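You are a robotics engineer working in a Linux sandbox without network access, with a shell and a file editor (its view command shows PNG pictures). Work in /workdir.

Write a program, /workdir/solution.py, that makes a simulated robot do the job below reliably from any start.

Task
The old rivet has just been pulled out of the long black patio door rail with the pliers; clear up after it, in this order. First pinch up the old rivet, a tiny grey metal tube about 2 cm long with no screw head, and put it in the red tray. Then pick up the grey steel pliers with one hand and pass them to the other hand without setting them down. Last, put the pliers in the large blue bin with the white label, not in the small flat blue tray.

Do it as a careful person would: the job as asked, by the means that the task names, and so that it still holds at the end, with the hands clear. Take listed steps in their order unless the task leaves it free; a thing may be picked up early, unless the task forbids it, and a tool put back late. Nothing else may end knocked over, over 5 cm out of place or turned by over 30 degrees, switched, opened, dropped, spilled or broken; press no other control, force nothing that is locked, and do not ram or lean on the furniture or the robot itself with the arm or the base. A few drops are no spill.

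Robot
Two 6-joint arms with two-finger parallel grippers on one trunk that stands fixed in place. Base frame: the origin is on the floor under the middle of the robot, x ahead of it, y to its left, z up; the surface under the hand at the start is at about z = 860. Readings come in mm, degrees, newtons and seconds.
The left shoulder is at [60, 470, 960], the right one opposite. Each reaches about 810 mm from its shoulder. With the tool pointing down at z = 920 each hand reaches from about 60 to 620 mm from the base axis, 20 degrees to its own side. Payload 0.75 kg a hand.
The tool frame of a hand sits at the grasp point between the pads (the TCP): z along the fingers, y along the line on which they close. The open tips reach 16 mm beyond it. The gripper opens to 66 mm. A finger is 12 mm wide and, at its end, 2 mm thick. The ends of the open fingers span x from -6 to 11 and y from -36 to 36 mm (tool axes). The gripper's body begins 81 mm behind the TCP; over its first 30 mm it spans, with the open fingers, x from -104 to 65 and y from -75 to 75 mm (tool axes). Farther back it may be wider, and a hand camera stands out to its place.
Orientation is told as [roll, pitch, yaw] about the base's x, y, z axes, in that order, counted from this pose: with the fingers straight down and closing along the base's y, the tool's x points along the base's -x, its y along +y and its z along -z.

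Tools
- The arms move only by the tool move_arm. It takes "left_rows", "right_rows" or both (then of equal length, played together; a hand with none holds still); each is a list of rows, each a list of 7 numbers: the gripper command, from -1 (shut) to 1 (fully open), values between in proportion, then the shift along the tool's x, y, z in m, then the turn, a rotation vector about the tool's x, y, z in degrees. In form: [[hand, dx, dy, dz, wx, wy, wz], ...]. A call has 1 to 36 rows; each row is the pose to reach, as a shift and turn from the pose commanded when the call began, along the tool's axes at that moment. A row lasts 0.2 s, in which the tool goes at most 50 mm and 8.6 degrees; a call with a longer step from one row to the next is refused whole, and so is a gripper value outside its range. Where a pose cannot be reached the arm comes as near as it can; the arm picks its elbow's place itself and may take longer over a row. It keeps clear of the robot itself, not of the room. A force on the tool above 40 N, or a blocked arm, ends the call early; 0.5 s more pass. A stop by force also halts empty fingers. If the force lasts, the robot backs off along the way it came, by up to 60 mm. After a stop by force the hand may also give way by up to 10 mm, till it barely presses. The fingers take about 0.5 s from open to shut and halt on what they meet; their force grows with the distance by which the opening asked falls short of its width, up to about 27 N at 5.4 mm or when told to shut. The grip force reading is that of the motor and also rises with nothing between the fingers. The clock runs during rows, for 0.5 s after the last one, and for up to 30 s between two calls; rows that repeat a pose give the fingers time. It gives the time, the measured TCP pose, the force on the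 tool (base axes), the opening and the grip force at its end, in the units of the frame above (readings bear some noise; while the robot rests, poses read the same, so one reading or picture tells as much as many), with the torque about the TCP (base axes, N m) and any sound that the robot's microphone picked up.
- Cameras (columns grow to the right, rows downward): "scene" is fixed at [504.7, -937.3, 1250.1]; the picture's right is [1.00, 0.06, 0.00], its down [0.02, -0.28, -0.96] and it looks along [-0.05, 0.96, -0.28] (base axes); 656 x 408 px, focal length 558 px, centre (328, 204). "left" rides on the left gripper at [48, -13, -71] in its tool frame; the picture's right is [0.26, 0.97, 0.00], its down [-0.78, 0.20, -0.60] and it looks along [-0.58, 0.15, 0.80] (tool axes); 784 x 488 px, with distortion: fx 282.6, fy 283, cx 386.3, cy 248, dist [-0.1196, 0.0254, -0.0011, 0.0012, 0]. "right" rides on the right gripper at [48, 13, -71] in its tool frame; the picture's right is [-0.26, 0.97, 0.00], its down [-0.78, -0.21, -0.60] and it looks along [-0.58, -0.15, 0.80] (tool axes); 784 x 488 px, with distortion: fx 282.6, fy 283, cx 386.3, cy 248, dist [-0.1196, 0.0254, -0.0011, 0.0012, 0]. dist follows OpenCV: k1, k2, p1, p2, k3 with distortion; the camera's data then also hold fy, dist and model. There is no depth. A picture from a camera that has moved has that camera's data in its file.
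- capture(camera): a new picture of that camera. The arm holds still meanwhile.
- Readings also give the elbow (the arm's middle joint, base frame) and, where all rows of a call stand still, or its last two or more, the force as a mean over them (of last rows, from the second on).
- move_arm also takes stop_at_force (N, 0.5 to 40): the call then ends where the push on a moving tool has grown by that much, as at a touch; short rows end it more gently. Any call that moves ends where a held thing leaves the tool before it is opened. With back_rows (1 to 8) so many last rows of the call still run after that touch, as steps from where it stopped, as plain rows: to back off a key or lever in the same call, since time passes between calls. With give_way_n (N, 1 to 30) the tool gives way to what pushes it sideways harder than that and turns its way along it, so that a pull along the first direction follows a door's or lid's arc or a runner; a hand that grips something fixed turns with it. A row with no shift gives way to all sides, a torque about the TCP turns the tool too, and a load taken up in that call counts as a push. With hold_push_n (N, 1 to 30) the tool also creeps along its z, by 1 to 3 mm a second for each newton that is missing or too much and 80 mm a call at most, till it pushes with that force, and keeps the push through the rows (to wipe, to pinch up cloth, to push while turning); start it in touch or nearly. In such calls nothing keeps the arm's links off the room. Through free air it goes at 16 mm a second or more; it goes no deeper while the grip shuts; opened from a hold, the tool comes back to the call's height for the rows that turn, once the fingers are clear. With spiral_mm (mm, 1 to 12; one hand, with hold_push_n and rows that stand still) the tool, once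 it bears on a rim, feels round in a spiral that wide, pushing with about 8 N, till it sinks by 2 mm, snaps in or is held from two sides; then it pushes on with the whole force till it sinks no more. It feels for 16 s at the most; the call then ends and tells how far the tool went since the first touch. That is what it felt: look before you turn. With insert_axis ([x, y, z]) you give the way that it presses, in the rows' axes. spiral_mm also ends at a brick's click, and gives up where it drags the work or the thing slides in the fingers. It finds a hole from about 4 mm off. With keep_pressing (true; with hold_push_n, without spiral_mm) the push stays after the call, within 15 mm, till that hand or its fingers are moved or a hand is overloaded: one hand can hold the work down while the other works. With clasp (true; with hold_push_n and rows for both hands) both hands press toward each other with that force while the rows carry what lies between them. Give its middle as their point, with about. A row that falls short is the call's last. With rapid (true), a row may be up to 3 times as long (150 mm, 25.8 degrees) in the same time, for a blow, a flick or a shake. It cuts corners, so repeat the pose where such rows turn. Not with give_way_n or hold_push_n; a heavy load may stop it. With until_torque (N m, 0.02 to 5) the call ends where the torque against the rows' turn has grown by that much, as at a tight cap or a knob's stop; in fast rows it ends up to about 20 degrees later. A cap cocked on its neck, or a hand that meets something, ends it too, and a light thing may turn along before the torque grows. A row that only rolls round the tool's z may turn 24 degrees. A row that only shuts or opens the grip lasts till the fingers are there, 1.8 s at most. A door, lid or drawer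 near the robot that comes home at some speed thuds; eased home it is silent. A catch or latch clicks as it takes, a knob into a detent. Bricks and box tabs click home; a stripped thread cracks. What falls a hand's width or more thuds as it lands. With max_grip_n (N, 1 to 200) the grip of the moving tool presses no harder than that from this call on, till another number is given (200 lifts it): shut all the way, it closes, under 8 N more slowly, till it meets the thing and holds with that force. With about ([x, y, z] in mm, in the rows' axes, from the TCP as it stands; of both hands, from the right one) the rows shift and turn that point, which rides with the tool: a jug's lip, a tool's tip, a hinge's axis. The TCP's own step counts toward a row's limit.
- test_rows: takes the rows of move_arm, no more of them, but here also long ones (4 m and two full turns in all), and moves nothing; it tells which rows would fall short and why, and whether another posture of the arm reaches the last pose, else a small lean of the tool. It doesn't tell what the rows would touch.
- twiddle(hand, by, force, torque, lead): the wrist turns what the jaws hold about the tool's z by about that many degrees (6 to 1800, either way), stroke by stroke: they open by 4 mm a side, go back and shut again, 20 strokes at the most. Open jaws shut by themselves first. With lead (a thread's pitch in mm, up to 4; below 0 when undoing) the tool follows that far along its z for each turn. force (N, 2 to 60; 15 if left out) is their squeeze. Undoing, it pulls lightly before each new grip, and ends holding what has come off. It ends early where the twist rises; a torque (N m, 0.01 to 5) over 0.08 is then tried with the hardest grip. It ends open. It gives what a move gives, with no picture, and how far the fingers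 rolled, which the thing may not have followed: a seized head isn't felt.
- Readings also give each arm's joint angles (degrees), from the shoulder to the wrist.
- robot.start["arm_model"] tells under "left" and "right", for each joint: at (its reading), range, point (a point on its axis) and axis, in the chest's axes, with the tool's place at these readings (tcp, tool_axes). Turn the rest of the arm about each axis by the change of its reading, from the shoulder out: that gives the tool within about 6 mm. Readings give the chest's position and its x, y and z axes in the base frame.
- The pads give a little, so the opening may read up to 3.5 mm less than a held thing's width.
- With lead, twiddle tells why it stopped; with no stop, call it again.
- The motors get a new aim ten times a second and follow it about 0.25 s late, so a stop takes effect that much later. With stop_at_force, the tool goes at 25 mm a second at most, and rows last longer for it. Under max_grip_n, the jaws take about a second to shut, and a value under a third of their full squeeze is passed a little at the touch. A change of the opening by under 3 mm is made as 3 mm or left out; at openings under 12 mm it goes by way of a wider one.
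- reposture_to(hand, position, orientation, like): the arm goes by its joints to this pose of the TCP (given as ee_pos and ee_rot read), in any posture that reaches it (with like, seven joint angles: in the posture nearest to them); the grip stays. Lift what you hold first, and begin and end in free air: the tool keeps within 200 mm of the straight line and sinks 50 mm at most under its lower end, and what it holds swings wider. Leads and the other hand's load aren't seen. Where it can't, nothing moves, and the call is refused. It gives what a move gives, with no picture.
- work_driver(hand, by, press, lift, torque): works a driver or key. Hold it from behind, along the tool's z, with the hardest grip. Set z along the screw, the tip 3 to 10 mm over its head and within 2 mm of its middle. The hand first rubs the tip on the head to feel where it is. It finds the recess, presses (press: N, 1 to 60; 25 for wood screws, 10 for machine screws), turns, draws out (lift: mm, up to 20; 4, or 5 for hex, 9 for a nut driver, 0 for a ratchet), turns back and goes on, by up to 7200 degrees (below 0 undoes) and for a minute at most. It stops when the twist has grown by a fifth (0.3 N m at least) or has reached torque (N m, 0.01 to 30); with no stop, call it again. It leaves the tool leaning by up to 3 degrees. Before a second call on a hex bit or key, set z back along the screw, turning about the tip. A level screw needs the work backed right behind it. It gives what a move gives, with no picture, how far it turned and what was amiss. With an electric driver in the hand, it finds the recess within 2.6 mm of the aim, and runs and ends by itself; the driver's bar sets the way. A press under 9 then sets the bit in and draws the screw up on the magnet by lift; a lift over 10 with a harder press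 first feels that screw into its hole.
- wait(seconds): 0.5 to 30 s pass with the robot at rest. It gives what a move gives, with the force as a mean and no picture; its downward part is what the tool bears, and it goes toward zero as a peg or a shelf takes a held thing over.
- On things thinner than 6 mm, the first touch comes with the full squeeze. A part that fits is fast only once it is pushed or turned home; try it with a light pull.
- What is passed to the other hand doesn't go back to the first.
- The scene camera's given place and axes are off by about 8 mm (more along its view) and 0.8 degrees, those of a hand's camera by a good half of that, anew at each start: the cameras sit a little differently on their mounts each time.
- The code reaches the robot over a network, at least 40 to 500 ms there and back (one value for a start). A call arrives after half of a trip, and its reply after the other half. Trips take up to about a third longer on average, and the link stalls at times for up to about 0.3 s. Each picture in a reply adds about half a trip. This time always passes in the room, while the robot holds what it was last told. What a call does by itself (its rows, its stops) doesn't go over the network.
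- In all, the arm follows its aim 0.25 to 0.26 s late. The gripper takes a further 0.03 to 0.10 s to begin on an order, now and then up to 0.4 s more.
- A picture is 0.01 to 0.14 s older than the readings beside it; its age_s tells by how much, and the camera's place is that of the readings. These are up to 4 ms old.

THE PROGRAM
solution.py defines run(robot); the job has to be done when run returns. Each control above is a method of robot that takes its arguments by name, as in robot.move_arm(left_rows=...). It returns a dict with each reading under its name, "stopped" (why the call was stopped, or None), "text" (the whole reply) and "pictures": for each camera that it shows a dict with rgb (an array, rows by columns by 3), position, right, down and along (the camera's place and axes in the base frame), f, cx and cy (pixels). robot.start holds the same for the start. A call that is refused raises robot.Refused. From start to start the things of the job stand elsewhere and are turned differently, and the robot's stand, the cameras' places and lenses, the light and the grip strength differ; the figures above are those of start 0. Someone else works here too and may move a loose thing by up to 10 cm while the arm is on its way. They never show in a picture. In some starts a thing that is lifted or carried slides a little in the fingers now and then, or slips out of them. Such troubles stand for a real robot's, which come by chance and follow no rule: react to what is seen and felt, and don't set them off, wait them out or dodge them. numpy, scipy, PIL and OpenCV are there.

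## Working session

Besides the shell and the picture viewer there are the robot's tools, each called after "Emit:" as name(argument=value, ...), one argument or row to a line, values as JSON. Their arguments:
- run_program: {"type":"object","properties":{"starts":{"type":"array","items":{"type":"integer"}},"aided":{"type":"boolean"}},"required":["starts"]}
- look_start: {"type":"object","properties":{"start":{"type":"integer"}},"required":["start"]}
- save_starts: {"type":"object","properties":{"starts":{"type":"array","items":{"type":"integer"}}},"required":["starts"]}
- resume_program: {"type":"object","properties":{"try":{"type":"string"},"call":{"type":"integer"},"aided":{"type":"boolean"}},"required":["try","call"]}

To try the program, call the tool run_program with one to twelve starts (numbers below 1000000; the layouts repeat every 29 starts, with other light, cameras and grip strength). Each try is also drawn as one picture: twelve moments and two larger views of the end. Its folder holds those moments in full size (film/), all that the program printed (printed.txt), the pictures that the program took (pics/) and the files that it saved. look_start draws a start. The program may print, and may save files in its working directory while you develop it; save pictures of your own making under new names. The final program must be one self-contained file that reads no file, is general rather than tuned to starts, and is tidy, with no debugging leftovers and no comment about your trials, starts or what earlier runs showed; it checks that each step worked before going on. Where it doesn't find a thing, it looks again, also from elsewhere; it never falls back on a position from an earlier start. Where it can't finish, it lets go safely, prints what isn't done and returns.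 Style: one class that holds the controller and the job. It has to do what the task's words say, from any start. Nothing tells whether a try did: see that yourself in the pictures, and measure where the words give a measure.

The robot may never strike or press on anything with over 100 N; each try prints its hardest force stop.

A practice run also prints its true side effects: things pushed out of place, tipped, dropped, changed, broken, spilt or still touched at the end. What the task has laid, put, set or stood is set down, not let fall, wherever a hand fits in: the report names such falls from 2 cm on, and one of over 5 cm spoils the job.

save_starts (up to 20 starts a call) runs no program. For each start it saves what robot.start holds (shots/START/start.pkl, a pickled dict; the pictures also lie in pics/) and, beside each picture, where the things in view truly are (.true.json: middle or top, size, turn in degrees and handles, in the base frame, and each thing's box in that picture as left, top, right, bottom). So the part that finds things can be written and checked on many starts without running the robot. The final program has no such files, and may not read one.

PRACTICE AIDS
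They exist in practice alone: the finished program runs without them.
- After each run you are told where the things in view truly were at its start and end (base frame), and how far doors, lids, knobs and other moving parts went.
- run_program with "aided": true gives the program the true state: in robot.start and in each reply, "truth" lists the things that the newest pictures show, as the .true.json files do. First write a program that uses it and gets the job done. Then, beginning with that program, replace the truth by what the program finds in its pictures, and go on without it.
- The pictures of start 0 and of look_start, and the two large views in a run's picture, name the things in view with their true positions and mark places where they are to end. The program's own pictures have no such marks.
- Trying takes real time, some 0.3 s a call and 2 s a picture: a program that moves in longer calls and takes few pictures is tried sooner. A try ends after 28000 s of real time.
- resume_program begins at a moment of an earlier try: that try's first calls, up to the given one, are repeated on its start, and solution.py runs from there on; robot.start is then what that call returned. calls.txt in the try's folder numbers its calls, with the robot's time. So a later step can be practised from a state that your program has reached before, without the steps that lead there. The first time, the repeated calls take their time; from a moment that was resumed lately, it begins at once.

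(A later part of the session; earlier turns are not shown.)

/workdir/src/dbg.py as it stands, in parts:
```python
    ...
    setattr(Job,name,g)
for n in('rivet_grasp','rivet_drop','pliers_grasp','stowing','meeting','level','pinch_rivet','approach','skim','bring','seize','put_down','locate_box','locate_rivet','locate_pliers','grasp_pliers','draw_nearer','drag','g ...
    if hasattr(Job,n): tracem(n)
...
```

Emit:
run_program(
  starts=[8,37,66,33,46,45,48,77],
)

```text
start 8: the program ran to its end; ended at 264 s after 94 calls; force stops 0; side effects: none; picture: runs/022_start8/film.png
truly, at the start (base frame, mm): old hollow rivet middle [420.0, 120.0, 862.0], turned -90.0 degrees; red scrap tray middle [483.0, -87.0, 875.0], turned -100.0 degrees; slip-joint pliers middle [704.0, -181.0, 866.0], turned -161.0 degrees; blue roller bin middle [607.0, 204.0, 890.0], turned 87.0 degrees; driver chuck middle [403.0, -178.0, 885.0], turned to -0.0 degrees (shut 0.0, open 360.0); old slotted screw middle [429.0, 304.0, 898.0], turned 0.0 degrees; torque collar middle [402.0, -206.0, 885.0], turned to 80.0 degrees (shut 0.0, open 240.0); direction switch middle [369.0, -256.0, 885.0], slid to 14.0 (shut 0.0, open 14.0); worn door roller middle [419.0, 342.0, 896.0], turned -91.0 degrees; worn wheel at the rail's vice end middle [409.0, 363.0, 897.0], turned to 0.0 degrees (shut 0.0, open 360.0); driver trigger middle [439.0, -244.0, 885.0], slid to -0.0 (shut 0.0, open 8.0); cordless driver middle [449.0, -270.0, 885.0], turned 86.0 degrees; orange front battery latch middle [543.0, -248.0, 885.0], turned to -0.0 degrees (shut 0.0, open 7.0); orange-latched battery middle [533.0, -276.0, 885.0], turned 86.0 degrees; orange rear battery latch middle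 [539.0, -304.0, 885.0], turned to -0.0 degrees (shut 0.0, open 7.0); deck board offcut middle [438.0, 484.0, 872.0], turned -90.0 degrees
truly, at the end (base frame, mm): old hollow rivet middle [485.0, -88.0, 866.0], turned -146.0 degrees; red scrap tray middle [483.0, -87.0, 875.0], turned -100.0 degrees; slip-joint pliers middle [598.0, 201.0, 869.0], turned 140.0 degrees; blue roller bin middle [605.0, 201.0, 890.0], turned 87.0 degrees; direction switch middle [369.0, -256.0, 885.0], slid to 14.0 (shut 0.0, open 14.0); cordless driver middle [449.0, -270.0, 885.0], turned 86.0 degrees; torque collar middle [402.0, -206.0, 885.0], turned to 80.0 degrees (shut 0.0, open 240.0); driver trigger middle [439.0, -244.0, 885.0], slid to -0.0 (shut 0.0, open 8.0); driver chuck middle [403.0, -178.0, 885.0], turned to -0.0 degrees (shut 0.0, open 360.0); deck board offcut middle [438.0, 484.0, 872.0], turned -90.0 degrees; orange rear battery latch middle [539.0, -304.0, 885.0], turned to -0.0 degrees (shut 0.0, open 7.0); orange-latched battery middle [533.0, -276.0, 885.0], turned 86.0 degrees; pliers handle middle [600.0, 218.0, 871.0], turned to -0.0 degrees (shut 0.0, open 26.0)
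truly, parts that move: driver chuck turns from 0 (shut) to 360 (open) degrees: -0 at the start, -0 to -0 on the way, -0 at the end; torque collar turns from 0 (shut) to 240 (open) degrees: 80 at the start, 80 to 80 on the way, 80 at the end; direction switch slides from 0 (shut) to 14 (open) mm: 14 at the start, 14 to 14 on the way, 14 at the end; worn wheel at the rail's vice end turns from 0 (shut) to 360 (open) degrees: 0 at the start, 0 to 0 on the way, 0 at the end; driver trigger slides from 0 (shut) to 8 (open) mm: -0 at the start, -0 to -0 on the way, -0 at the end; orange front battery latch turns from 0 (shut) to 7 (open) degrees: -0 at the start, -0 to -0 on the way, -0 at the end; orange rear battery latch turns from 0 (shut) to 7 (open) degrees: -0 at the start, -0 to -0 on the way, -0 at the end; nylon roller wheel turns from 0 (shut) to 360 (open) degrees: -0 at the start, -0 to -0 on the way, -0 at the end
Done: put the rivet in the red tray
Done: pass the pliers to the other hand
Done: put the pliers in the blue bin
Done: take the hands clear

start 37: the program ran to its end; ended at 197 s after 76 calls; force stops 0; side effects: none; picture: runs/022_start37/film.png
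truly, at the start (base frame, mm): old hollow rivet middle [420.0, 120.0, 862.0], turned -90.0 degrees; red scrap tray middle [483.0, -87.0, 875.0], turned -100.0 degrees; slip-joint pliers middle [704.0, -181.0, 866.0], turned -161.0 degrees; blue roller bin middle [607.0, 204.0, 890.0], turned 86.0 degrees; old slotted screw middle [429.0, 304.0, 898.0], turned 0.0 degrees; driver chuck middle [403.0, -179.0, 885.0], turned to -0.0 degrees (shut 0.0, open 360.0); torque collar middle [401.0, -206.0, 885.0], turned to 80.0 degrees (shut 0.0, open 240.0); worn door roller middle [419.0, 342.0, 896.0], turned -91.0 degrees; worn wheel at the rail's vice end middle [410.0, 363.0, 897.0], turned to 0.0 degrees (shut 0.0, open 360.0); direction switch middle [369.0, -256.0, 885.0], slid to 14.0 (shut 0.0, open 14.0); driver trigger middle [439.0, -244.0, 885.0], slid to -0.0 (shut 0.0, open 8.0); cordless driver middle [449.0, -270.0, 885.0], turned 86.0 degrees; orange front battery latch middle [543.0, -248.0, 885.0], turned to -0.0 degrees (shut 0.0, open 7.0); orange-latched battery middle [533.0, -276.0, 885.0], turned 86.0 degrees; deck board offcut middle [438.0, 484.0, 872.0], turned -90.0 degrees
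truly, at the end (base frame, mm): old hollow rivet middle [484.0, -88.0, 866.0], turned -146.0 degrees; red scrap tray middle [483.0, -87.0, 875.0], turned -100.0 degrees; slip-joint pliers middle [597.0, 203.0, 869.0], turned 139.0 degrees; blue roller bin middle [607.0, 204.0, 890.0], turned 86.0 degrees; worn wheel at the rail's vice end middle [410.0, 363.0, 897.0], turned to 0.0 degrees (shut 0.0, open 360.0); direction switch middle [369.0, -256.0, 885.0], slid to 14.0 (shut 0.0, open 14.0); cordless driver middle [449.0, -270.0, 885.0], turned 86.0 degrees; torque collar middle [401.0, -206.0, 885.0], turned to 80.0 degrees (shut 0.0, open 240.0); driver trigger middle [439.0, -244.0, 885.0], slid to -0.0 (shut 0.0, open 8.0); driver chuck middle [403.0, -179.0, 885.0], turned to -0.0 degrees (shut 0.0, open 360.0); orange rear battery latch middle [539.0, -304.0, 885.0], turned to -0.0 degrees (shut 0.0, open 7.0); orange-latched battery middle [533.0, -276.0, 885.0], turned 86.0 degrees; orange front battery latch middle [543.0, -248.0, 885.0], turned to -0.0 degrees (shut 0.0, open 7.0); pliers handle middle [599.0, 221.0, 871.0], turned to -0.0 degrees (shut 0.0, open 26.0)
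truly, parts that move: driver chuck turns from 0 (shut) to 360 (open) degrees: -0 at the start, -0 to -0 on the way, -0 at the end; torque collar turns from 0 (shut) to 240 (open) degrees: 80 at the start, 80 to 80 on the way, 80 at the end; worn wheel at the rail's vice end turns from 0 (shut) to 360 (open) degrees: 0 at the start, 0 to 0 on the way, 0 at the end; direction switch slides from 0 (shut) to 14 (open) mm: 14 at the start, 14 to 14 on the way, 14 at the end; driver trigger slides from 0 (shut) to 8 (open) mm: -0 at the start, -0 to -0 on the way, -0 at the end; orange front battery latch turns from 0 (shut) to 7 (open) degrees: -0 at the start, -0 to -0 on the way, -0 at the end; nylon roller wheel turns from 0 (shut) to 360 (open) degrees: -0 at the start, -0 to -0 on the way, -0 at the end; pliers handle turns from 0 (shut) to 26 (open) degrees: 11 at the start, -0 to 11 on the way, -0 at the end
Done: put the rivet in the red tray
Done: pass the pliers to the other hand
Done: put the pliers in the blue bin
Done: take the hands clear

start 66: the program ran to its end; ended at 198 s after 73 calls; force stops 0; side effects: none; picture: runs/022_start66/film.png
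truly, at the start (base frame, mm): old hollow rivet middle [420.0, 120.0, 862.0], turned -90.0 degrees; red scrap tray middle [483.0, -87.0, 875.0], turned -100.0 degrees; slip-joint pliers middle [704.0, -181.0, 866.0], turned -161.0 degrees; blue roller bin middle [607.0, 204.0, 890.0], turned 87.0 degrees; old slotted screw middle [429.0, 304.0, 898.0], turned 0.0 degrees; worn door roller middle [419.0, 342.0, 896.0], turned -91.0 degrees; worn wheel at the rail's vice end middle [409.0, 363.0, 897.0], turned to 0.0 degrees (shut 0.0, open 360.0); driver chuck middle [403.0, -178.0, 885.0], turned to -0.0 degrees (shut 0.0, open 360.0); torque collar middle [402.0, -206.0, 885.0], turned to 80.0 degrees (shut 0.0, open 240.0); direction switch middle [369.0, -256.0, 885.0], slid to 14.0 (shut 0.0, open 14.0); driver trigger middle [439.0, -244.0, 885.0], slid to -0.0 (shut 0.0, open 8.0); cordless driver middle [449.0, -270.0, 885.0], turned 86.0 degrees; deck board offcut middle [438.0, 484.0, 872.0], turned -90.0 degrees; orange front battery latch middle [543.0, -248.0, 885.0], turned to -0.0 degrees (shut 0.0, open 7.0); orange-latched battery middle [533.0, -276.0, 885.0], turned 86.0 degrees
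truly, at the end (base frame, mm): old hollow rivet middle [488.0, -91.0, 866.0], turned -140.0 degrees; red scrap tray middle [483.0, -87.0, 875.0], turned -100.0 degrees; slip-joint pliers middle [597.0, 204.0, 869.0], turned 140.0 degrees; blue roller bin middle [607.0, 204.0, 890.0], turned 87.0 degrees; direction switch middle [369.0, -256.0, 885.0], slid to 14.0 (shut 0.0, open 14.0); cordless driver middle [449.0, -270.0, 885.0], turned 86.0 degrees; torque collar middle [402.0, -206.0, 885.0], turned to 80.0 degrees (shut 0.0, open 240.0); driver trigger middle [439.0, -244.0, 885.0], slid to -0.0 (shut 0.0, open 8.0); driver chuck middle [403.0, -178.0, 885.0], turned to -0.0 degrees (shut 0.0, open 360.0); deck board offcut middle [438.0, 484.0, 872.0], turned -90.0 degrees; orange rear battery latch middle [539.0, -304.0, 885.0], turned to -0.0 degrees (shut 0.0, open 7.0); orange-latched battery middle [533.0, -276.0, 885.0], turned 86.0 degrees; orange front battery latch middle [543.0, -248.0, 885.0], turned to -0.0 degrees (shut 0.0, open 7.0); pliers handle middle [600.0, 221.0, 871.0], turned to 0.0 degrees (shut 0.0, open 26.0)
truly, parts that move: worn wheel at the rail's vice end turns from 0 (shut) to 360 (open) degrees: 0 at the start, 0 to 0 on the way, 0 at the end; driver chuck turns from 0 (shut) to 360 (open) degrees: -0 at the start, -0 to -0 on the way, -0 at the end; torque collar turns from 0 (shut) to 240 (open) degrees: 80 at the start, 80 to 80 on the way, 80 at the end; direction switch slides from 0 (shut) to 14 (open) mm: 14 at the start, 14 to 14 on the way, 14 at the end; driver trigger slides from 0 (shut) to 8 (open) mm: -0 at the start, -0 to -0 on the way, -0 at the end; orange front battery latch turns from 0 (shut) to 7 (open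) degrees: -0 at the start, -0 to -0 on the way, -0 at the end; nylon roller wheel turns from 0 (shut) to 360 (open) degrees: -0 at the start, -0 to -0 on the way, -0 at the end; pliers handle turns from 0 (shut) to 26 (open) degrees: 11 at the start, -0 to 11 on the way, 0 at the end
Done: put the rivet in the red tray
Done: pass the pliers to the other hand
Done: put the pliers in the blue bin
Done: take the hands clear

start 33: the program ran to its end; ended at 243 s after 98 calls; force stops 0; side effects: none; picture: runs/022_start33/film.png
truly, at the start (base frame, mm): old hollow rivet middle [370.0, 20.0, 862.0], turned -90.0 degrees; red scrap tray middle [488.0, -149.0, 875.0], turned -89.0 degrees; slip-joint pliers middle [675.0, -163.0, 866.0], turned 139.0 degrees; blue roller bin middle [515.0, 87.0, 890.0], turned -83.0 degrees; driver chuck middle [353.0, -278.0, 885.0], turned to -0.0 degrees (shut 0.0, open 360.0); torque collar middle [352.0, -306.0, 885.0], turned to 80.0 degrees (shut 0.0, open 240.0); old slotted screw middle [379.0, 204.0, 898.0], turned 0.0 degrees; worn wheel at the rail's vice end middle [359.0, 263.0, 897.0], turned to 0.0 degrees (shut 0.0, open 360.0); direction switch middle [319.0, -356.0, 885.0], slid to 14.0 (shut 0.0, open 14.0); driver trigger middle [389.0, -344.0, 885.0], slid to -0.0 (shut 0.0, open 8.0); cordless driver middle [399.0, -370.0, 885.0], turned 86.0 degrees; orange front battery latch middle [493.0, -348.0, 885.0], turned to -0.0 degrees (shut 0.0, open 7.0); orange-latched battery middle [483.0, -376.0, 885.0], turned 86.0 degrees; deck board offcut middle [388.0, 384.0, 872.0], turned -90.0 degrees; pliers handle middle [650.0, -173.0, 864.0], turned to 11.0 degrees (shut 0.0, open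 26.0)
truly, at the end (base frame, mm): old hollow rivet middle [490.0, -147.0, 866.0], turned -53.0 degrees; red scrap tray middle [488.0, -149.0, 875.0], turned -89.0 degrees; slip-joint pliers middle [505.0, 87.0, 869.0], turned 149.0 degrees; blue roller bin middle [515.0, 87.0, 890.0], turned -83.0 degrees; direction switch middle [319.0, -356.0, 885.0], slid to 14.0 (shut 0.0, open 14.0); torque collar middle [352.0, -306.0, 885.0], turned to 80.0 degrees (shut 0.0, open 240.0); cordless driver middle [399.0, -370.0, 885.0], turned 86.0 degrees; driver chuck middle [353.0, -278.0, 885.0], turned to -0.0 degrees (shut 0.0, open 360.0); driver trigger middle [389.0, -344.0, 885.0], slid to -0.0 (shut 0.0, open 8.0); deck board offcut middle [388.0, 384.0, 872.0], turned -90.0 degrees; orange-latched battery middle [483.0, -376.0, 885.0], turned 86.0 degrees; orange front battery latch middle [493.0, -348.0, 885.0], turned to -0.0 degrees (shut 0.0, open 7.0); orange rear battery latch middle [489.0, -404.0, 885.0], turned to -0.0 degrees (shut 0.0, open 7.0); patio door rail middle [379.0, 620.0, 898.0], turned -90.0 degrees; pliers handle middle [505.0, 104.0, 871.0], turned to -0.0 degrees (shut 0.0, open 26.0)
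truly, parts that move: driver chuck turns from 0 (shut) to 360 (open) degrees: -0 at the start, -0 to -0 on the way, -0 at the end; torque collar turns from 0 (shut) to 240 (open) degrees: 80 at the start, 80 to 80 on the way, 80 at the end; worn wheel at the rail's vice end turns from 0 (shut) to 360 (open) degrees: 0 at the start, 0 to 0 on the way, 0 at the end; direction switch slides from 0 (shut) to 14 (open) mm: 14 at the start, 14 to 14 on the way, 14 at the end; driver trigger slides from 0 (shut) to 8 (open) mm: -0 at the start, -0 to -0 on the way, -0 at the end; orange front battery latch turns from 0 (shut) to 7 (open) degrees: -0 at the start, -0 to -0 on the way, -0 at the end; pliers handle turns from 0 (shut) to 26 (open) degrees: 11 at the start, -0 to 26 on the way, -0 at the end; nylon roller wheel turns from 0 (shut) to 360 (open) degrees: -0 at the start, -0 to -0 on the way, -0 at the end
Done: put the rivet in the red tray
Done: pass the pliers to the other hand
Done: put the pliers in the blue bin
Done: take the hands clear

start 46: the program ran to its end; ended at 250 s after 102 calls; force stops 0; side effects: none; picture: runs/022_start46/film.png
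truly, at the start (base frame, mm): old hollow rivet middle [370.0, 70.0, 862.0], turned -90.0 degrees; red scrap tray middle [468.0, -73.0, 875.0], turned -8.0 degrees; slip-joint pliers middle [680.0, -104.0, 866.0], turned 135.0 degrees; blue roller bin middle [545.0, 172.0, 890.0], turned 93.0 degrees; driver chuck middle [353.0, -228.0, 885.0], turned to -0.0 degrees (shut 0.0, open 360.0); old slotted screw middle [379.0, 254.0, 898.0], turned 0.0 degrees; torque collar middle [352.0, -256.0, 885.0], turned to 80.0 degrees (shut 0.0, open 240.0); worn door roller middle [369.0, 292.0, 896.0], turned -91.0 degrees; worn wheel at the rail's vice end middle [359.0, 313.0, 897.0], turned to 0.0 degrees (shut 0.0, open 360.0); direction switch middle [319.0, -306.0, 885.0], slid to 14.0 (shut 0.0, open 14.0); driver trigger middle [389.0, -294.0, 885.0], slid to -0.0 (shut 0.0, open 8.0); cordless driver middle [399.0, -320.0, 885.0], turned 86.0 degrees; orange front battery latch middle [493.0, -298.0, 885.0], turned to -0.0 degrees (shut 0.0, open 7.0); orange-latched battery middle [483.0, -326.0, 885.0], turned 86.0 degrees; orange rear battery latch middle [489.0, -354.0, 885.0], turned to -0.0 degrees (shut 0.0, open 7.0); deck board offcut middle [388.0, 434.0, 872.0], turned -90.0 degrees
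truly, at the end (base frame, mm): old hollow rivet middle [469.0, -73.0, 866.0], turned -42.0 degrees; red scrap tray middle [468.0, -73.0, 875.0], turned -8.0 degrees; slip-joint pliers middle [541.0, 165.0, 869.0], turned 143.0 degrees; blue roller bin middle [546.0, 171.0, 890.0], turned 93.0 degrees; direction switch middle [319.0, -306.0, 885.0], slid to 14.0 (shut 0.0, open 14.0); cordless driver middle [399.0, -320.0, 885.0], turned 86.0 degrees; torque collar middle [352.0, -256.0, 885.0], turned to 80.0 degrees (shut 0.0, open 240.0); driver trigger middle [389.0, -294.0, 885.0], slid to -0.0 (shut 0.0, open 8.0); driver chuck middle [353.0, -228.0, 885.0], turned to -0.0 degrees (shut 0.0, open 360.0); deck board offcut middle [388.0, 434.0, 872.0], turned -90.0 degrees; orange rear battery latch middle [489.0, -354.0, 885.0], turned to -0.0 degrees (shut 0.0, open 7.0); orange-latched battery middle [483.0, -326.0, 885.0], turned 86.0 degrees; patio door rail middle [379.0, 670.0, 898.0], turned -90.0 degrees; pliers handle middle [543.0, 183.0, 871.0], turned to 0.0 degrees (shut 0.0, open 26.0)
truly, parts that move: driver chuck turns from 0 (shut) to 360 (open) degrees: -0 at the start, -0 to -0 on the way, -0 at the end; torque collar turns from 0 (shut) to 240 (open) degrees: 80 at the start, 80 to 80 on the way, 80 at the end; worn wheel at the rail's vice end turns from 0 (shut) to 360 (open) degrees: 0 at the start, 0 to 0 on the way, 0 at the end; direction switch slides from 0 (shut) to 14 (open) mm: 14 at the start, 14 to 14 on the way, 14 at the end; driver trigger slides from 0 (shut) to 8 (open) mm: -0 at the start, -0 to -0 on the way, -0 at the end; orange front battery latch turns from 0 (shut) to 7 (open) degrees: -0 at the start, -0 to -0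 on the way, -0 at the end; orange rear battery latch turns from 0 (shut) to 7 (open) degrees: -0 at the start, -0 to -0 on the way, -0 at the end; pliers handle turns from 0 (shut) to 26 (open) degrees: 11 at the start, -0 to 26 on the way, 0 at the end
Done: put the rivet in the red tray
Done: pass the pliers to the other hand
Done: put the pliers in the blue bin
Done: take the hands clear

start 45: the program ran to its end; ended at 273 s after 100 calls; force stops 0; side effects: none; picture: runs/022_start45/film.png
truly, at the start (base frame, mm): old hollow rivet middle [420.0, -30.0, 862.0], turned -90.0 degrees; red scrap tray middle [467.0, -136.0, 875.0], turned -105.0 degrees; slip-joint pliers middle [727.0, -268.0, 866.0], turned 130.0 degrees; blue roller bin middle [580.0, 50.0, 890.0], turned -90.0 degrees; old slotted screw middle [429.0, 154.0, 898.0], turned 0.0 degrees; worn wheel at the rail's vice end middle [409.0, 213.0, 897.0], turned to 0.0 degrees (shut 0.0, open 360.0); worn door roller middle [419.0, 192.0, 896.0], turned -91.0 degrees; driver chuck middle [403.0, -328.0, 885.0], turned to -0.0 degrees (shut 0.0, open 360.0); deck board offcut middle [438.0, 334.0, 872.0], turned -90.0 degrees; torque collar middle [402.0, -356.0, 885.0], turned to 80.0 degrees (shut 0.0, open 240.0); driver trigger middle [439.0, -394.0, 885.0], slid to -0.0 (shut 0.0, open 8.0); cordless driver middle [449.0, -420.0, 885.0], turned 86.0 degrees
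truly, at the end (base frame, mm): old hollow rivet middle [465.0, -137.0, 866.0], turned 127.0 degrees; red scrap tray middle [467.0, -136.0, 875.0], turned -105.0 degrees; slip-joint pliers middle [574.0, 45.0, 869.0], turned 142.0 degrees; blue roller bin middle [578.0, 46.0, 890.0], turned -89.0 degrees; direction switch middle [369.0, -406.0, 885.0], slid to 14.0 (shut 0.0, open 14.0); torque collar middle [402.0, -356.0, 885.0], turned to 80.0 degrees (shut 0.0, open 240.0); driver chuck middle [403.0, -328.0, 885.0], turned to -0.0 degrees (shut 0.0, open 360.0); cordless driver middle [449.0, -420.0, 885.0], turned 86.0 degrees; driver trigger middle [439.0, -394.0, 885.0], slid to -0.0 (shut 0.0, open 8.0); deck board offcut middle [438.0, 334.0, 872.0], turned -90.0 degrees; patio door rail middle [429.0, 570.0, 898.0], turned -90.0 degrees; orange front battery latch middle [543.0, -398.0, 885.0], turned to -0.0 degrees (shut 0.0, open 7.0); orange-latched battery middle [533.0, -426.0, 885.0], turned 86.0 degrees
truly, parts that move: worn wheel at the rail's vice end turns from 0 (shut) to 360 (open) degrees: 0 at the start, 0 to 0 on the way, 0 at the end; driver chuck turns from 0 (shut) to 360 (open) degrees: -0 at the start, -0 to -0 on the way, -0 at the end; torque collar turns from 0 (shut) to 240 (open) degrees: 80 at the start, 80 to 80 on the way, 80 at the end; driver trigger slides from 0 (shut) to 8 (open) mm: -0 at the start, -0 to -0 on the way, -0 at the end; orange front battery latch turns from 0 (shut) to 7 (open) degrees: -0 at the start, -0 to -0 on the way, -0 at the end; nylon roller wheel turns from 0 (shut) to 360 (open) degrees: -0 at the start, -0 to -0 on the way, -0 at the end; pliers handle turns from 0 (shut) to 26 (open) degrees: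 11 at the start, -0 to 26 on the way, 0 at the end; steel roller wheel turns from 0 (shut) to 360 (open) degrees: -0 at the start, -0 to -0 on the way, -0 at the end
Done: put the rivet in the red tray
Done: pass the pliers to the other hand
Done: put the pliers in the blue bin
Done: take the hands clear

start 48: the program ran to its end; ended at 265 s after 99 calls; force stops 0; side effects: none; picture: runs/022_start48/film.png
truly, at the start (base frame, mm): old hollow rivet middle [420.0, -30.0, 862.0], turned -90.0 degrees; red scrap tray middle [492.0, -251.0, 875.0], turned 84.0 degrees; slip-joint pliers middle [695.0, -92.0, 866.0], turned -149.0 degrees; blue roller bin middle [590.0, 123.0, 890.0], turned -162.0 degrees; old slotted screw middle [429.0, 154.0, 898.0], turned 0.0 degrees; worn wheel at the rail's vice end middle [409.0, 213.0, 897.0], turned to 0.0 degrees (shut 0.0, open 360.0); worn door roller middle [419.0, 192.0, 896.0], turned -91.0 degrees; driver chuck middle [403.0, -329.0, 885.0], turned to -0.0 degrees (shut 0.0, open 360.0); torque collar middle [401.0, -356.0, 885.0], turned to 80.0 degrees (shut 0.0, open 240.0); direction switch middle [369.0, -406.0, 885.0], slid to 14.0 (shut 0.0, open 14.0); driver trigger middle [439.0, -394.0, 885.0], slid to -0.0 (shut 0.0, open 8.0); cordless driver middle [449.0, -420.0, 885.0], turned 86.0 degrees; deck board offcut middle [438.0, 334.0, 872.0], turned -90.0 degrees; orange front battery latch middle [543.0, -398.0, 885.0], turned to -0.0 degrees (shut 0.0, open 7.0); orange-latched battery middle [533.0, -426.0, 885.0], turned 86.0 degrees
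truly, at the end (base frame, mm): old hollow rivet middle [490.0, -251.0, 866.0], turned -59.0 degrees; red scrap tray middle [492.0, -251.0, 875.0], turned 84.0 degrees; slip-joint pliers middle [583.0, 123.0, 869.0], turned 145.0 degrees; blue roller bin middle [590.0, 123.0, 890.0], turned -162.0 degrees; direction switch middle [369.0, -406.0, 885.0], slid to 14.0 (shut 0.0, open 14.0); torque collar middle [401.0, -356.0, 885.0], turned to 80.0 degrees (shut 0.0, open 240.0); driver chuck middle [403.0, -329.0, 885.0], turned to -0.0 degrees (shut 0.0, open 360.0); cordless driver middle [449.0, -420.0, 885.0], turned 86.0 degrees; driver trigger middle [439.0, -394.0, 885.0], slid to -0.0 (shut 0.0, open 8.0); deck board offcut middle [438.0, 334.0, 872.0], turned -90.0 degrees; patio door rail middle [429.0, 570.0, 898.0], turned -90.0 degrees; orange front battery latch middle [543.0, -398.0, 885.0], turned to -0.0 degrees (shut 0.0, open 7.0); orange-latched battery middle [533.0, -426.0, 885.0], turned 86.0 degrees
truly, parts that move: worn wheel at the rail's vice end turns from 0 (shut) to 360 (open) degrees: 0 at the start, 0 to 0 on the way, 0 at the end; driver chuck turns from 0 (shut) to 360 (open) degrees: -0 at the start, -0 to -0 on the way, -0 at the end; torque collar turns from 0 (shut) to 240 (open) degrees: 80 at the start, 80 to 80 on the way, 80 at the end; direction switch slides from 0 (shut) to 14 (open) mm: 14 at the start, 14 to 14 on the way, 14 at the end; driver trigger slides from 0 (shut) to 8 (open) mm: -0 at the start, -0 to -0 on the way, -0 at the end; orange front battery latch turns from 0 (shut) to 7 (open) degrees: -0 at the start, -0 to -0 on the way, -0 at the end; pliers handle turns from 0 (shut) to 26 (open) degrees: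 11 at the start, -0 to 26 on the way, 0 at the end; nylon roller wheel turns from 0 (shut) to 360 (open) degrees: -0 at the start, -0 to -0 on the way, -0 at the end
Done: put the rivet in the red tray
Done: pass the pliers to the other hand
Done: put the pliers in the blue bin
Done: take the hands clear

start 77: the program ran to its end; ended at 246 s after 93 calls; force stops 0; side effects: none; picture: runs/022_start77/film.png
truly, at the start (base frame, mm): old hollow rivet middle [420.0, -30.0, 862.0], turned -90.0 degrees; red scrap tray middle [492.0, -251.0, 875.0], turned 84.0 degrees; slip-joint pliers middle [695.0, -92.0, 866.0], turned -149.0 degrees; blue roller bin middle [590.0, 123.0, 890.0], turned -162.0 degrees; old slotted screw middle [429.0, 154.0, 898.0], turned 0.0 degrees; worn wheel at the rail's vice end middle [409.0, 213.0, 897.0], turned to 0.0 degrees (shut 0.0, open 360.0); worn door roller middle [419.0, 192.0, 896.0], turned -91.0 degrees; driver chuck middle [403.0, -329.0, 885.0], turned to -0.0 degrees (shut 0.0, open 360.0); torque collar middle [401.0, -356.0, 885.0], turned to 80.0 degrees (shut 0.0, open 240.0); direction switch middle [369.0, -406.0, 885.0], slid to 14.0 (shut 0.0, open 14.0); deck board offcut middle [438.0, 334.0, 872.0], turned -90.0 degrees; driver trigger middle [439.0, -394.0, 885.0], slid to -0.0 (shut 0.0, open 8.0); cordless driver middle [449.0, -420.0, 885.0], turned 86.0 degrees; orange front battery latch middle [543.0, -398.0, 885.0], turned to -0.0 degrees (shut 0.0, open 7.0)
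truly, at the end (base frame, mm): old hollow rivet middle [489.0, -256.0, 866.0], turned -56.0 degrees; red scrap tray middle [491.0, -252.0, 875.0], turned 84.0 degrees; slip-joint pliers middle [580.0, 120.0, 869.0], turned 143.0 degrees; blue roller bin middle [590.0, 123.0, 890.0], turned -162.0 degrees; direction switch middle [369.0, -406.0, 885.0], slid to 14.0 (shut 0.0, open 14.0); torque collar middle [401.0, -356.0, 885.0], turned to 80.0 degrees (shut 0.0, open 240.0); driver chuck middle [403.0, -329.0, 885.0], turned to -0.0 degrees (shut 0.0, open 360.0); cordless driver middle [449.0, -420.0, 885.0], turned 86.0 degrees; driver trigger middle [439.0, -394.0, 885.0], slid to -0.0 (shut 0.0, open 8.0); deck board offcut middle [438.0, 334.0, 872.0], turned -90.0 degrees; patio door rail middle [429.0, 570.0, 898.0], turned -90.0 degrees; orange front battery latch middle [543.0, -398.0, 885.0], turned to -0.0 degrees (shut 0.0, open 7.0); orange-latched battery middle [533.0, -426.0, 885.0], turned 86.0 degrees
truly, parts that move: worn wheel at the rail's vice end turns from 0 (shut) to 360 (open) degrees: 0 at the start, 0 to 0 on the way, 0 at the end; driver chuck turns from 0 (shut) to 360 (open) degrees: -0 at the start, -0 to -0 on the way, -0 at the end; torque collar turns from 0 (shut) to 240 (open) degrees: 80 at the start, 80 to 80 on the way, 80 at the end; direction switch slides from 0 (shut) to 14 (open) mm: 14 at the start, 14 to 14 on the way, 14 at the end; driver trigger slides from 0 (shut) to 8 (open) mm: -0 at the start, -0 to -0 on the way, -0 at the end; orange front battery latch turns from 0 (shut) to 7 (open) degrees: -0 at the start, -0 to -0 on the way, -0 at the end; pliers handle turns from 0 (shut) to 26 (open) degrees: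 11 at the start, -0 to 26 on the way, 0 at the end; nylon roller wheel turns from 0 (shut) to 360 (open) degrees: -0 at the start, -0 to -0 on the way, -0 at the end
Done: put the rivet in the red tray
Done: pass the pliers to the other hand
Done: put the pliers in the blue bin
Done: take the hands clear
```

```bash
cd /workdir/runs && for r in 022_*; do echo "== $r"; grep -E "<< drag|>> draw_nearer|<< seize|PRINT|<< approach|<< locate_pliers|<< skim" $r/log.txt | sed 's/  */ /g; s/pose=//; s/shown=.*//; s/\[ /[/g' | cut -c1-110 | tr '\n' ';' | sed 's/<< //g; s/locate_pliers/LP/g; s/approach True/ap/g'; echo; done
```

```text
== 022_start33
[5] ap;[16] seize 3.50 True;[19] skim True;[34] LP {<[630.5 -122.5 862.7] [-0.1 -0.1 132.7]> hinge=11.20 ;[38] ap;[48] seize 6.10 True;[48] >> draw_nearer right <[627. -116.9 867. ] [-0.8 -0.9 134.1]>;[48] drag <[603.6 -244.8 884.5] [-158.8 -19. -70.4]>;[54] LP {<[583.8 -160.1 862.5] [-0.4 -0.4 119.7]> hinge=0.16 ;[56] ap;[64] seize 6.40 True;[80] seize 25.80 True;[97] LP {<[454.7 121.4 874.3] [-1.7 -2.8 154.4]> hinge=0.33 ;[98] PRINT Done: put the rivet in the red tray;[98] PRINT Done: pass the pliers to the other hand;[98] PRINT Done: put the pliers in the blue bin;[98] PRINT Done: take the hands clear;
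== 022_start37
[5] ap;[14] seize 3.50 True;[16] skim True;[32] LP {<[654.7 -208.3 863.9] [0.9 0.2 -164.6]> hinge=10.71 ;[34] ap;[44] seize 6.10 True;[58] seize 26.40 True;[75] LP {<[556.7 244.8 870.5] [-4.1 -1.7 140.2]> hinge=-0.28 ;[76] PRINT Done: put the rivet in the red tray;[76] PRINT Done: pass the pliers to the other hand;[76] PRINT Done: put the pliers in the blue bin;[76] PRINT Done: take the hands clear;
== 022_start45
[5] ap;[15] seize 3.80 True;[18] skim True;[32] LP {<[691.9 -224.4 860.7] [1. 0.1 127.5]> hinge=12.18 ;[36] ap;[47] seize 8.50 True;[47] >> draw_nearer right <[681.7 -222. 861.3] [0.8 0.2 126.6]>;[47] drag <[624.8 -313.9 880.5] [-156. -25.4 -62.4]>;[53] LP {<[594.9 -229.4 862.7] [-1.2 -0.9 132.7]> hinge=0.61 ;[55] ap;[66] seize 6.40 True;[81] seize 29.00 True;[99] LP {<[522.4 85.8 878.6] [-1.8 -0.2 143.2]> hinge=-2.00 ;[100] PRINT Done: put the rivet in the red tray;[100] PRINT Done: pass the pliers to the other hand;[100] PRINT Done: put the pliers in the blue bin;[100] PRINT Done: take the hands clear;
== 022_start46
[6] ap;[17] seize 3.40 True;[21] skim True;[37] LP {<[646.5 -66.5 865. ] [-0.8 0. 126.2]> hinge=11.53 ;[41] ap;[53] seize 7.30 True;[53] >> draw_nearer right <[645. -64.1 867. ] [-1.1 -0. 125.8]>;[53] drag <[607.5 -243.1 885.4] [-146.4 0.1 -63.2]>;[59] LP {<[582.5 -142.2 863.9] [-0.4 -0.2 122.1]> hinge=0.29 ;[61] ap;[70] seize 6.20 True;[85] seize 29.10 True;[101] LP {<[497.9 205.8 875.7] [0.1 -4.4 149.4]> hinge=0.24 ;[102] PRINT Done: put the rivet in the red tray;[102] PRINT Done: pass the pliers to the other hand;[102] PRINT Done: put the pliers in the blue bin;[102] PRINT Done: take the hands clear;
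== 022_start48
[5] ap;[14] seize 3.60 True;[16] skim True;[32] LP {<[649.3 -129. 865.8] [-0.5 0.2 -158. ]> hinge=10.93 ;[37] ap;[46] seize 27.30 True;[46] >> draw_nearer right <[650.3 -132.6 867.6] [-0.2 -0.1 -158.4]>;[46] drag <[550.4 -136.4 880.7] [179.9 -29.5 -23.5]>;[53] LP {<[556.9 -133.8 863.7] [-0.3 -1. 156.5]> hinge=0.71 ;[55] ap;[66] seize 6.60 True;[81] seize 26.40 True;[98] LP {<[541.5 162.7 867. ] [-2.5 -0.7 145.3]> hinge=-0.23 ;[99] PRINT Done: put the rivet in the red tray;[99] PRINT Done: pass the pliers to the other hand;[99] PRINT Done: put the pliers in the blue bin;[99] PRINT Done: take the hands clear;
== 022_start66
[5] ap;[13] seize 3.50 True;[15] skim True;[30] LP {<[652.9 -203.9 863.2] [-0.1 0. -164.5]> hinge=10.79 ;[32] ap;[41] seize 6.20 True;[55] seize 26.40 True;[72] LP {<[556.9 244.5 869.7] [-3. -1.7 140.9]> hinge=-0.05 ;[73] PRINT Done: put the rivet in the red tray;[73] PRINT Done: pass the pliers to the other hand;[73] PRINT Done: put the pliers in the blue bin;[73] PRINT Done: take the hands clear;
== 022_start77
[5] ap;[13] seize 3.60 True;[15] skim True;[31] LP {<[651.1 -128.4 865.8] [-1. 0.4 -158.3]> hinge=11.16 ;[36] ap;[44] seize 27.70 True;[44] >> draw_nearer right <[650. -133.6 867.6] [-1.5 0.5 -158.6]>;[44] drag <[575.5 -263.4 881.2] [-178.2 -26.2 -10.1]>;[50] LP {<[598.8 -257.4 865.8] [-0.8 0.9 175.8]> hinge=0.10 ;[52] ap;[61] seize 6.20 True;[76] seize 27.20 True;[92] LP {<[541.7 159.8 867.4] [-3.8 -1.8 143.6]> hinge=-0.01 ;[93] PRINT Done: put the rivet in the red tray;[93] PRINT Done: pass the pliers to the other hand;[93] PRINT Done: put the pliers in the blue bin;[93] PRINT Done: take the hands clear;
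== 022_start8
[5] ap;[15] seize 3.40 True;[17] skim True;[32] LP {<[653.5 -204.2 861.8] [-0.2 -0.5 -164.7]> hinge=10.93 ;[37] ap;[45] seize 27.80 True;[45] >> draw_nearer right <[651.5 -205.4 862.3] [-0.1 -0.8 -164. ]>;[45] drag <[573.4 -166.2 877. ] [-179.6 -19.5 -28.6]>;[51] LP {<[591.8 -169.4 860.9] [0. -1.1 151.8]> hinge=0.66 ;[53] ap;[62] seize 6.20 True;[77] seize 26.00 True;[93] LP {<[557.7 242.2 870. ] [-3.9 -1.5 140.8]> hinge=-0.26 ;[94] PRINT Done: put the rivet in the red tray;[94] PRINT Done: pass the pliers to the other hand;[94] PRINT Done: put the pliers in the blue bin;[94] PRINT Done: take the hands clear;
```

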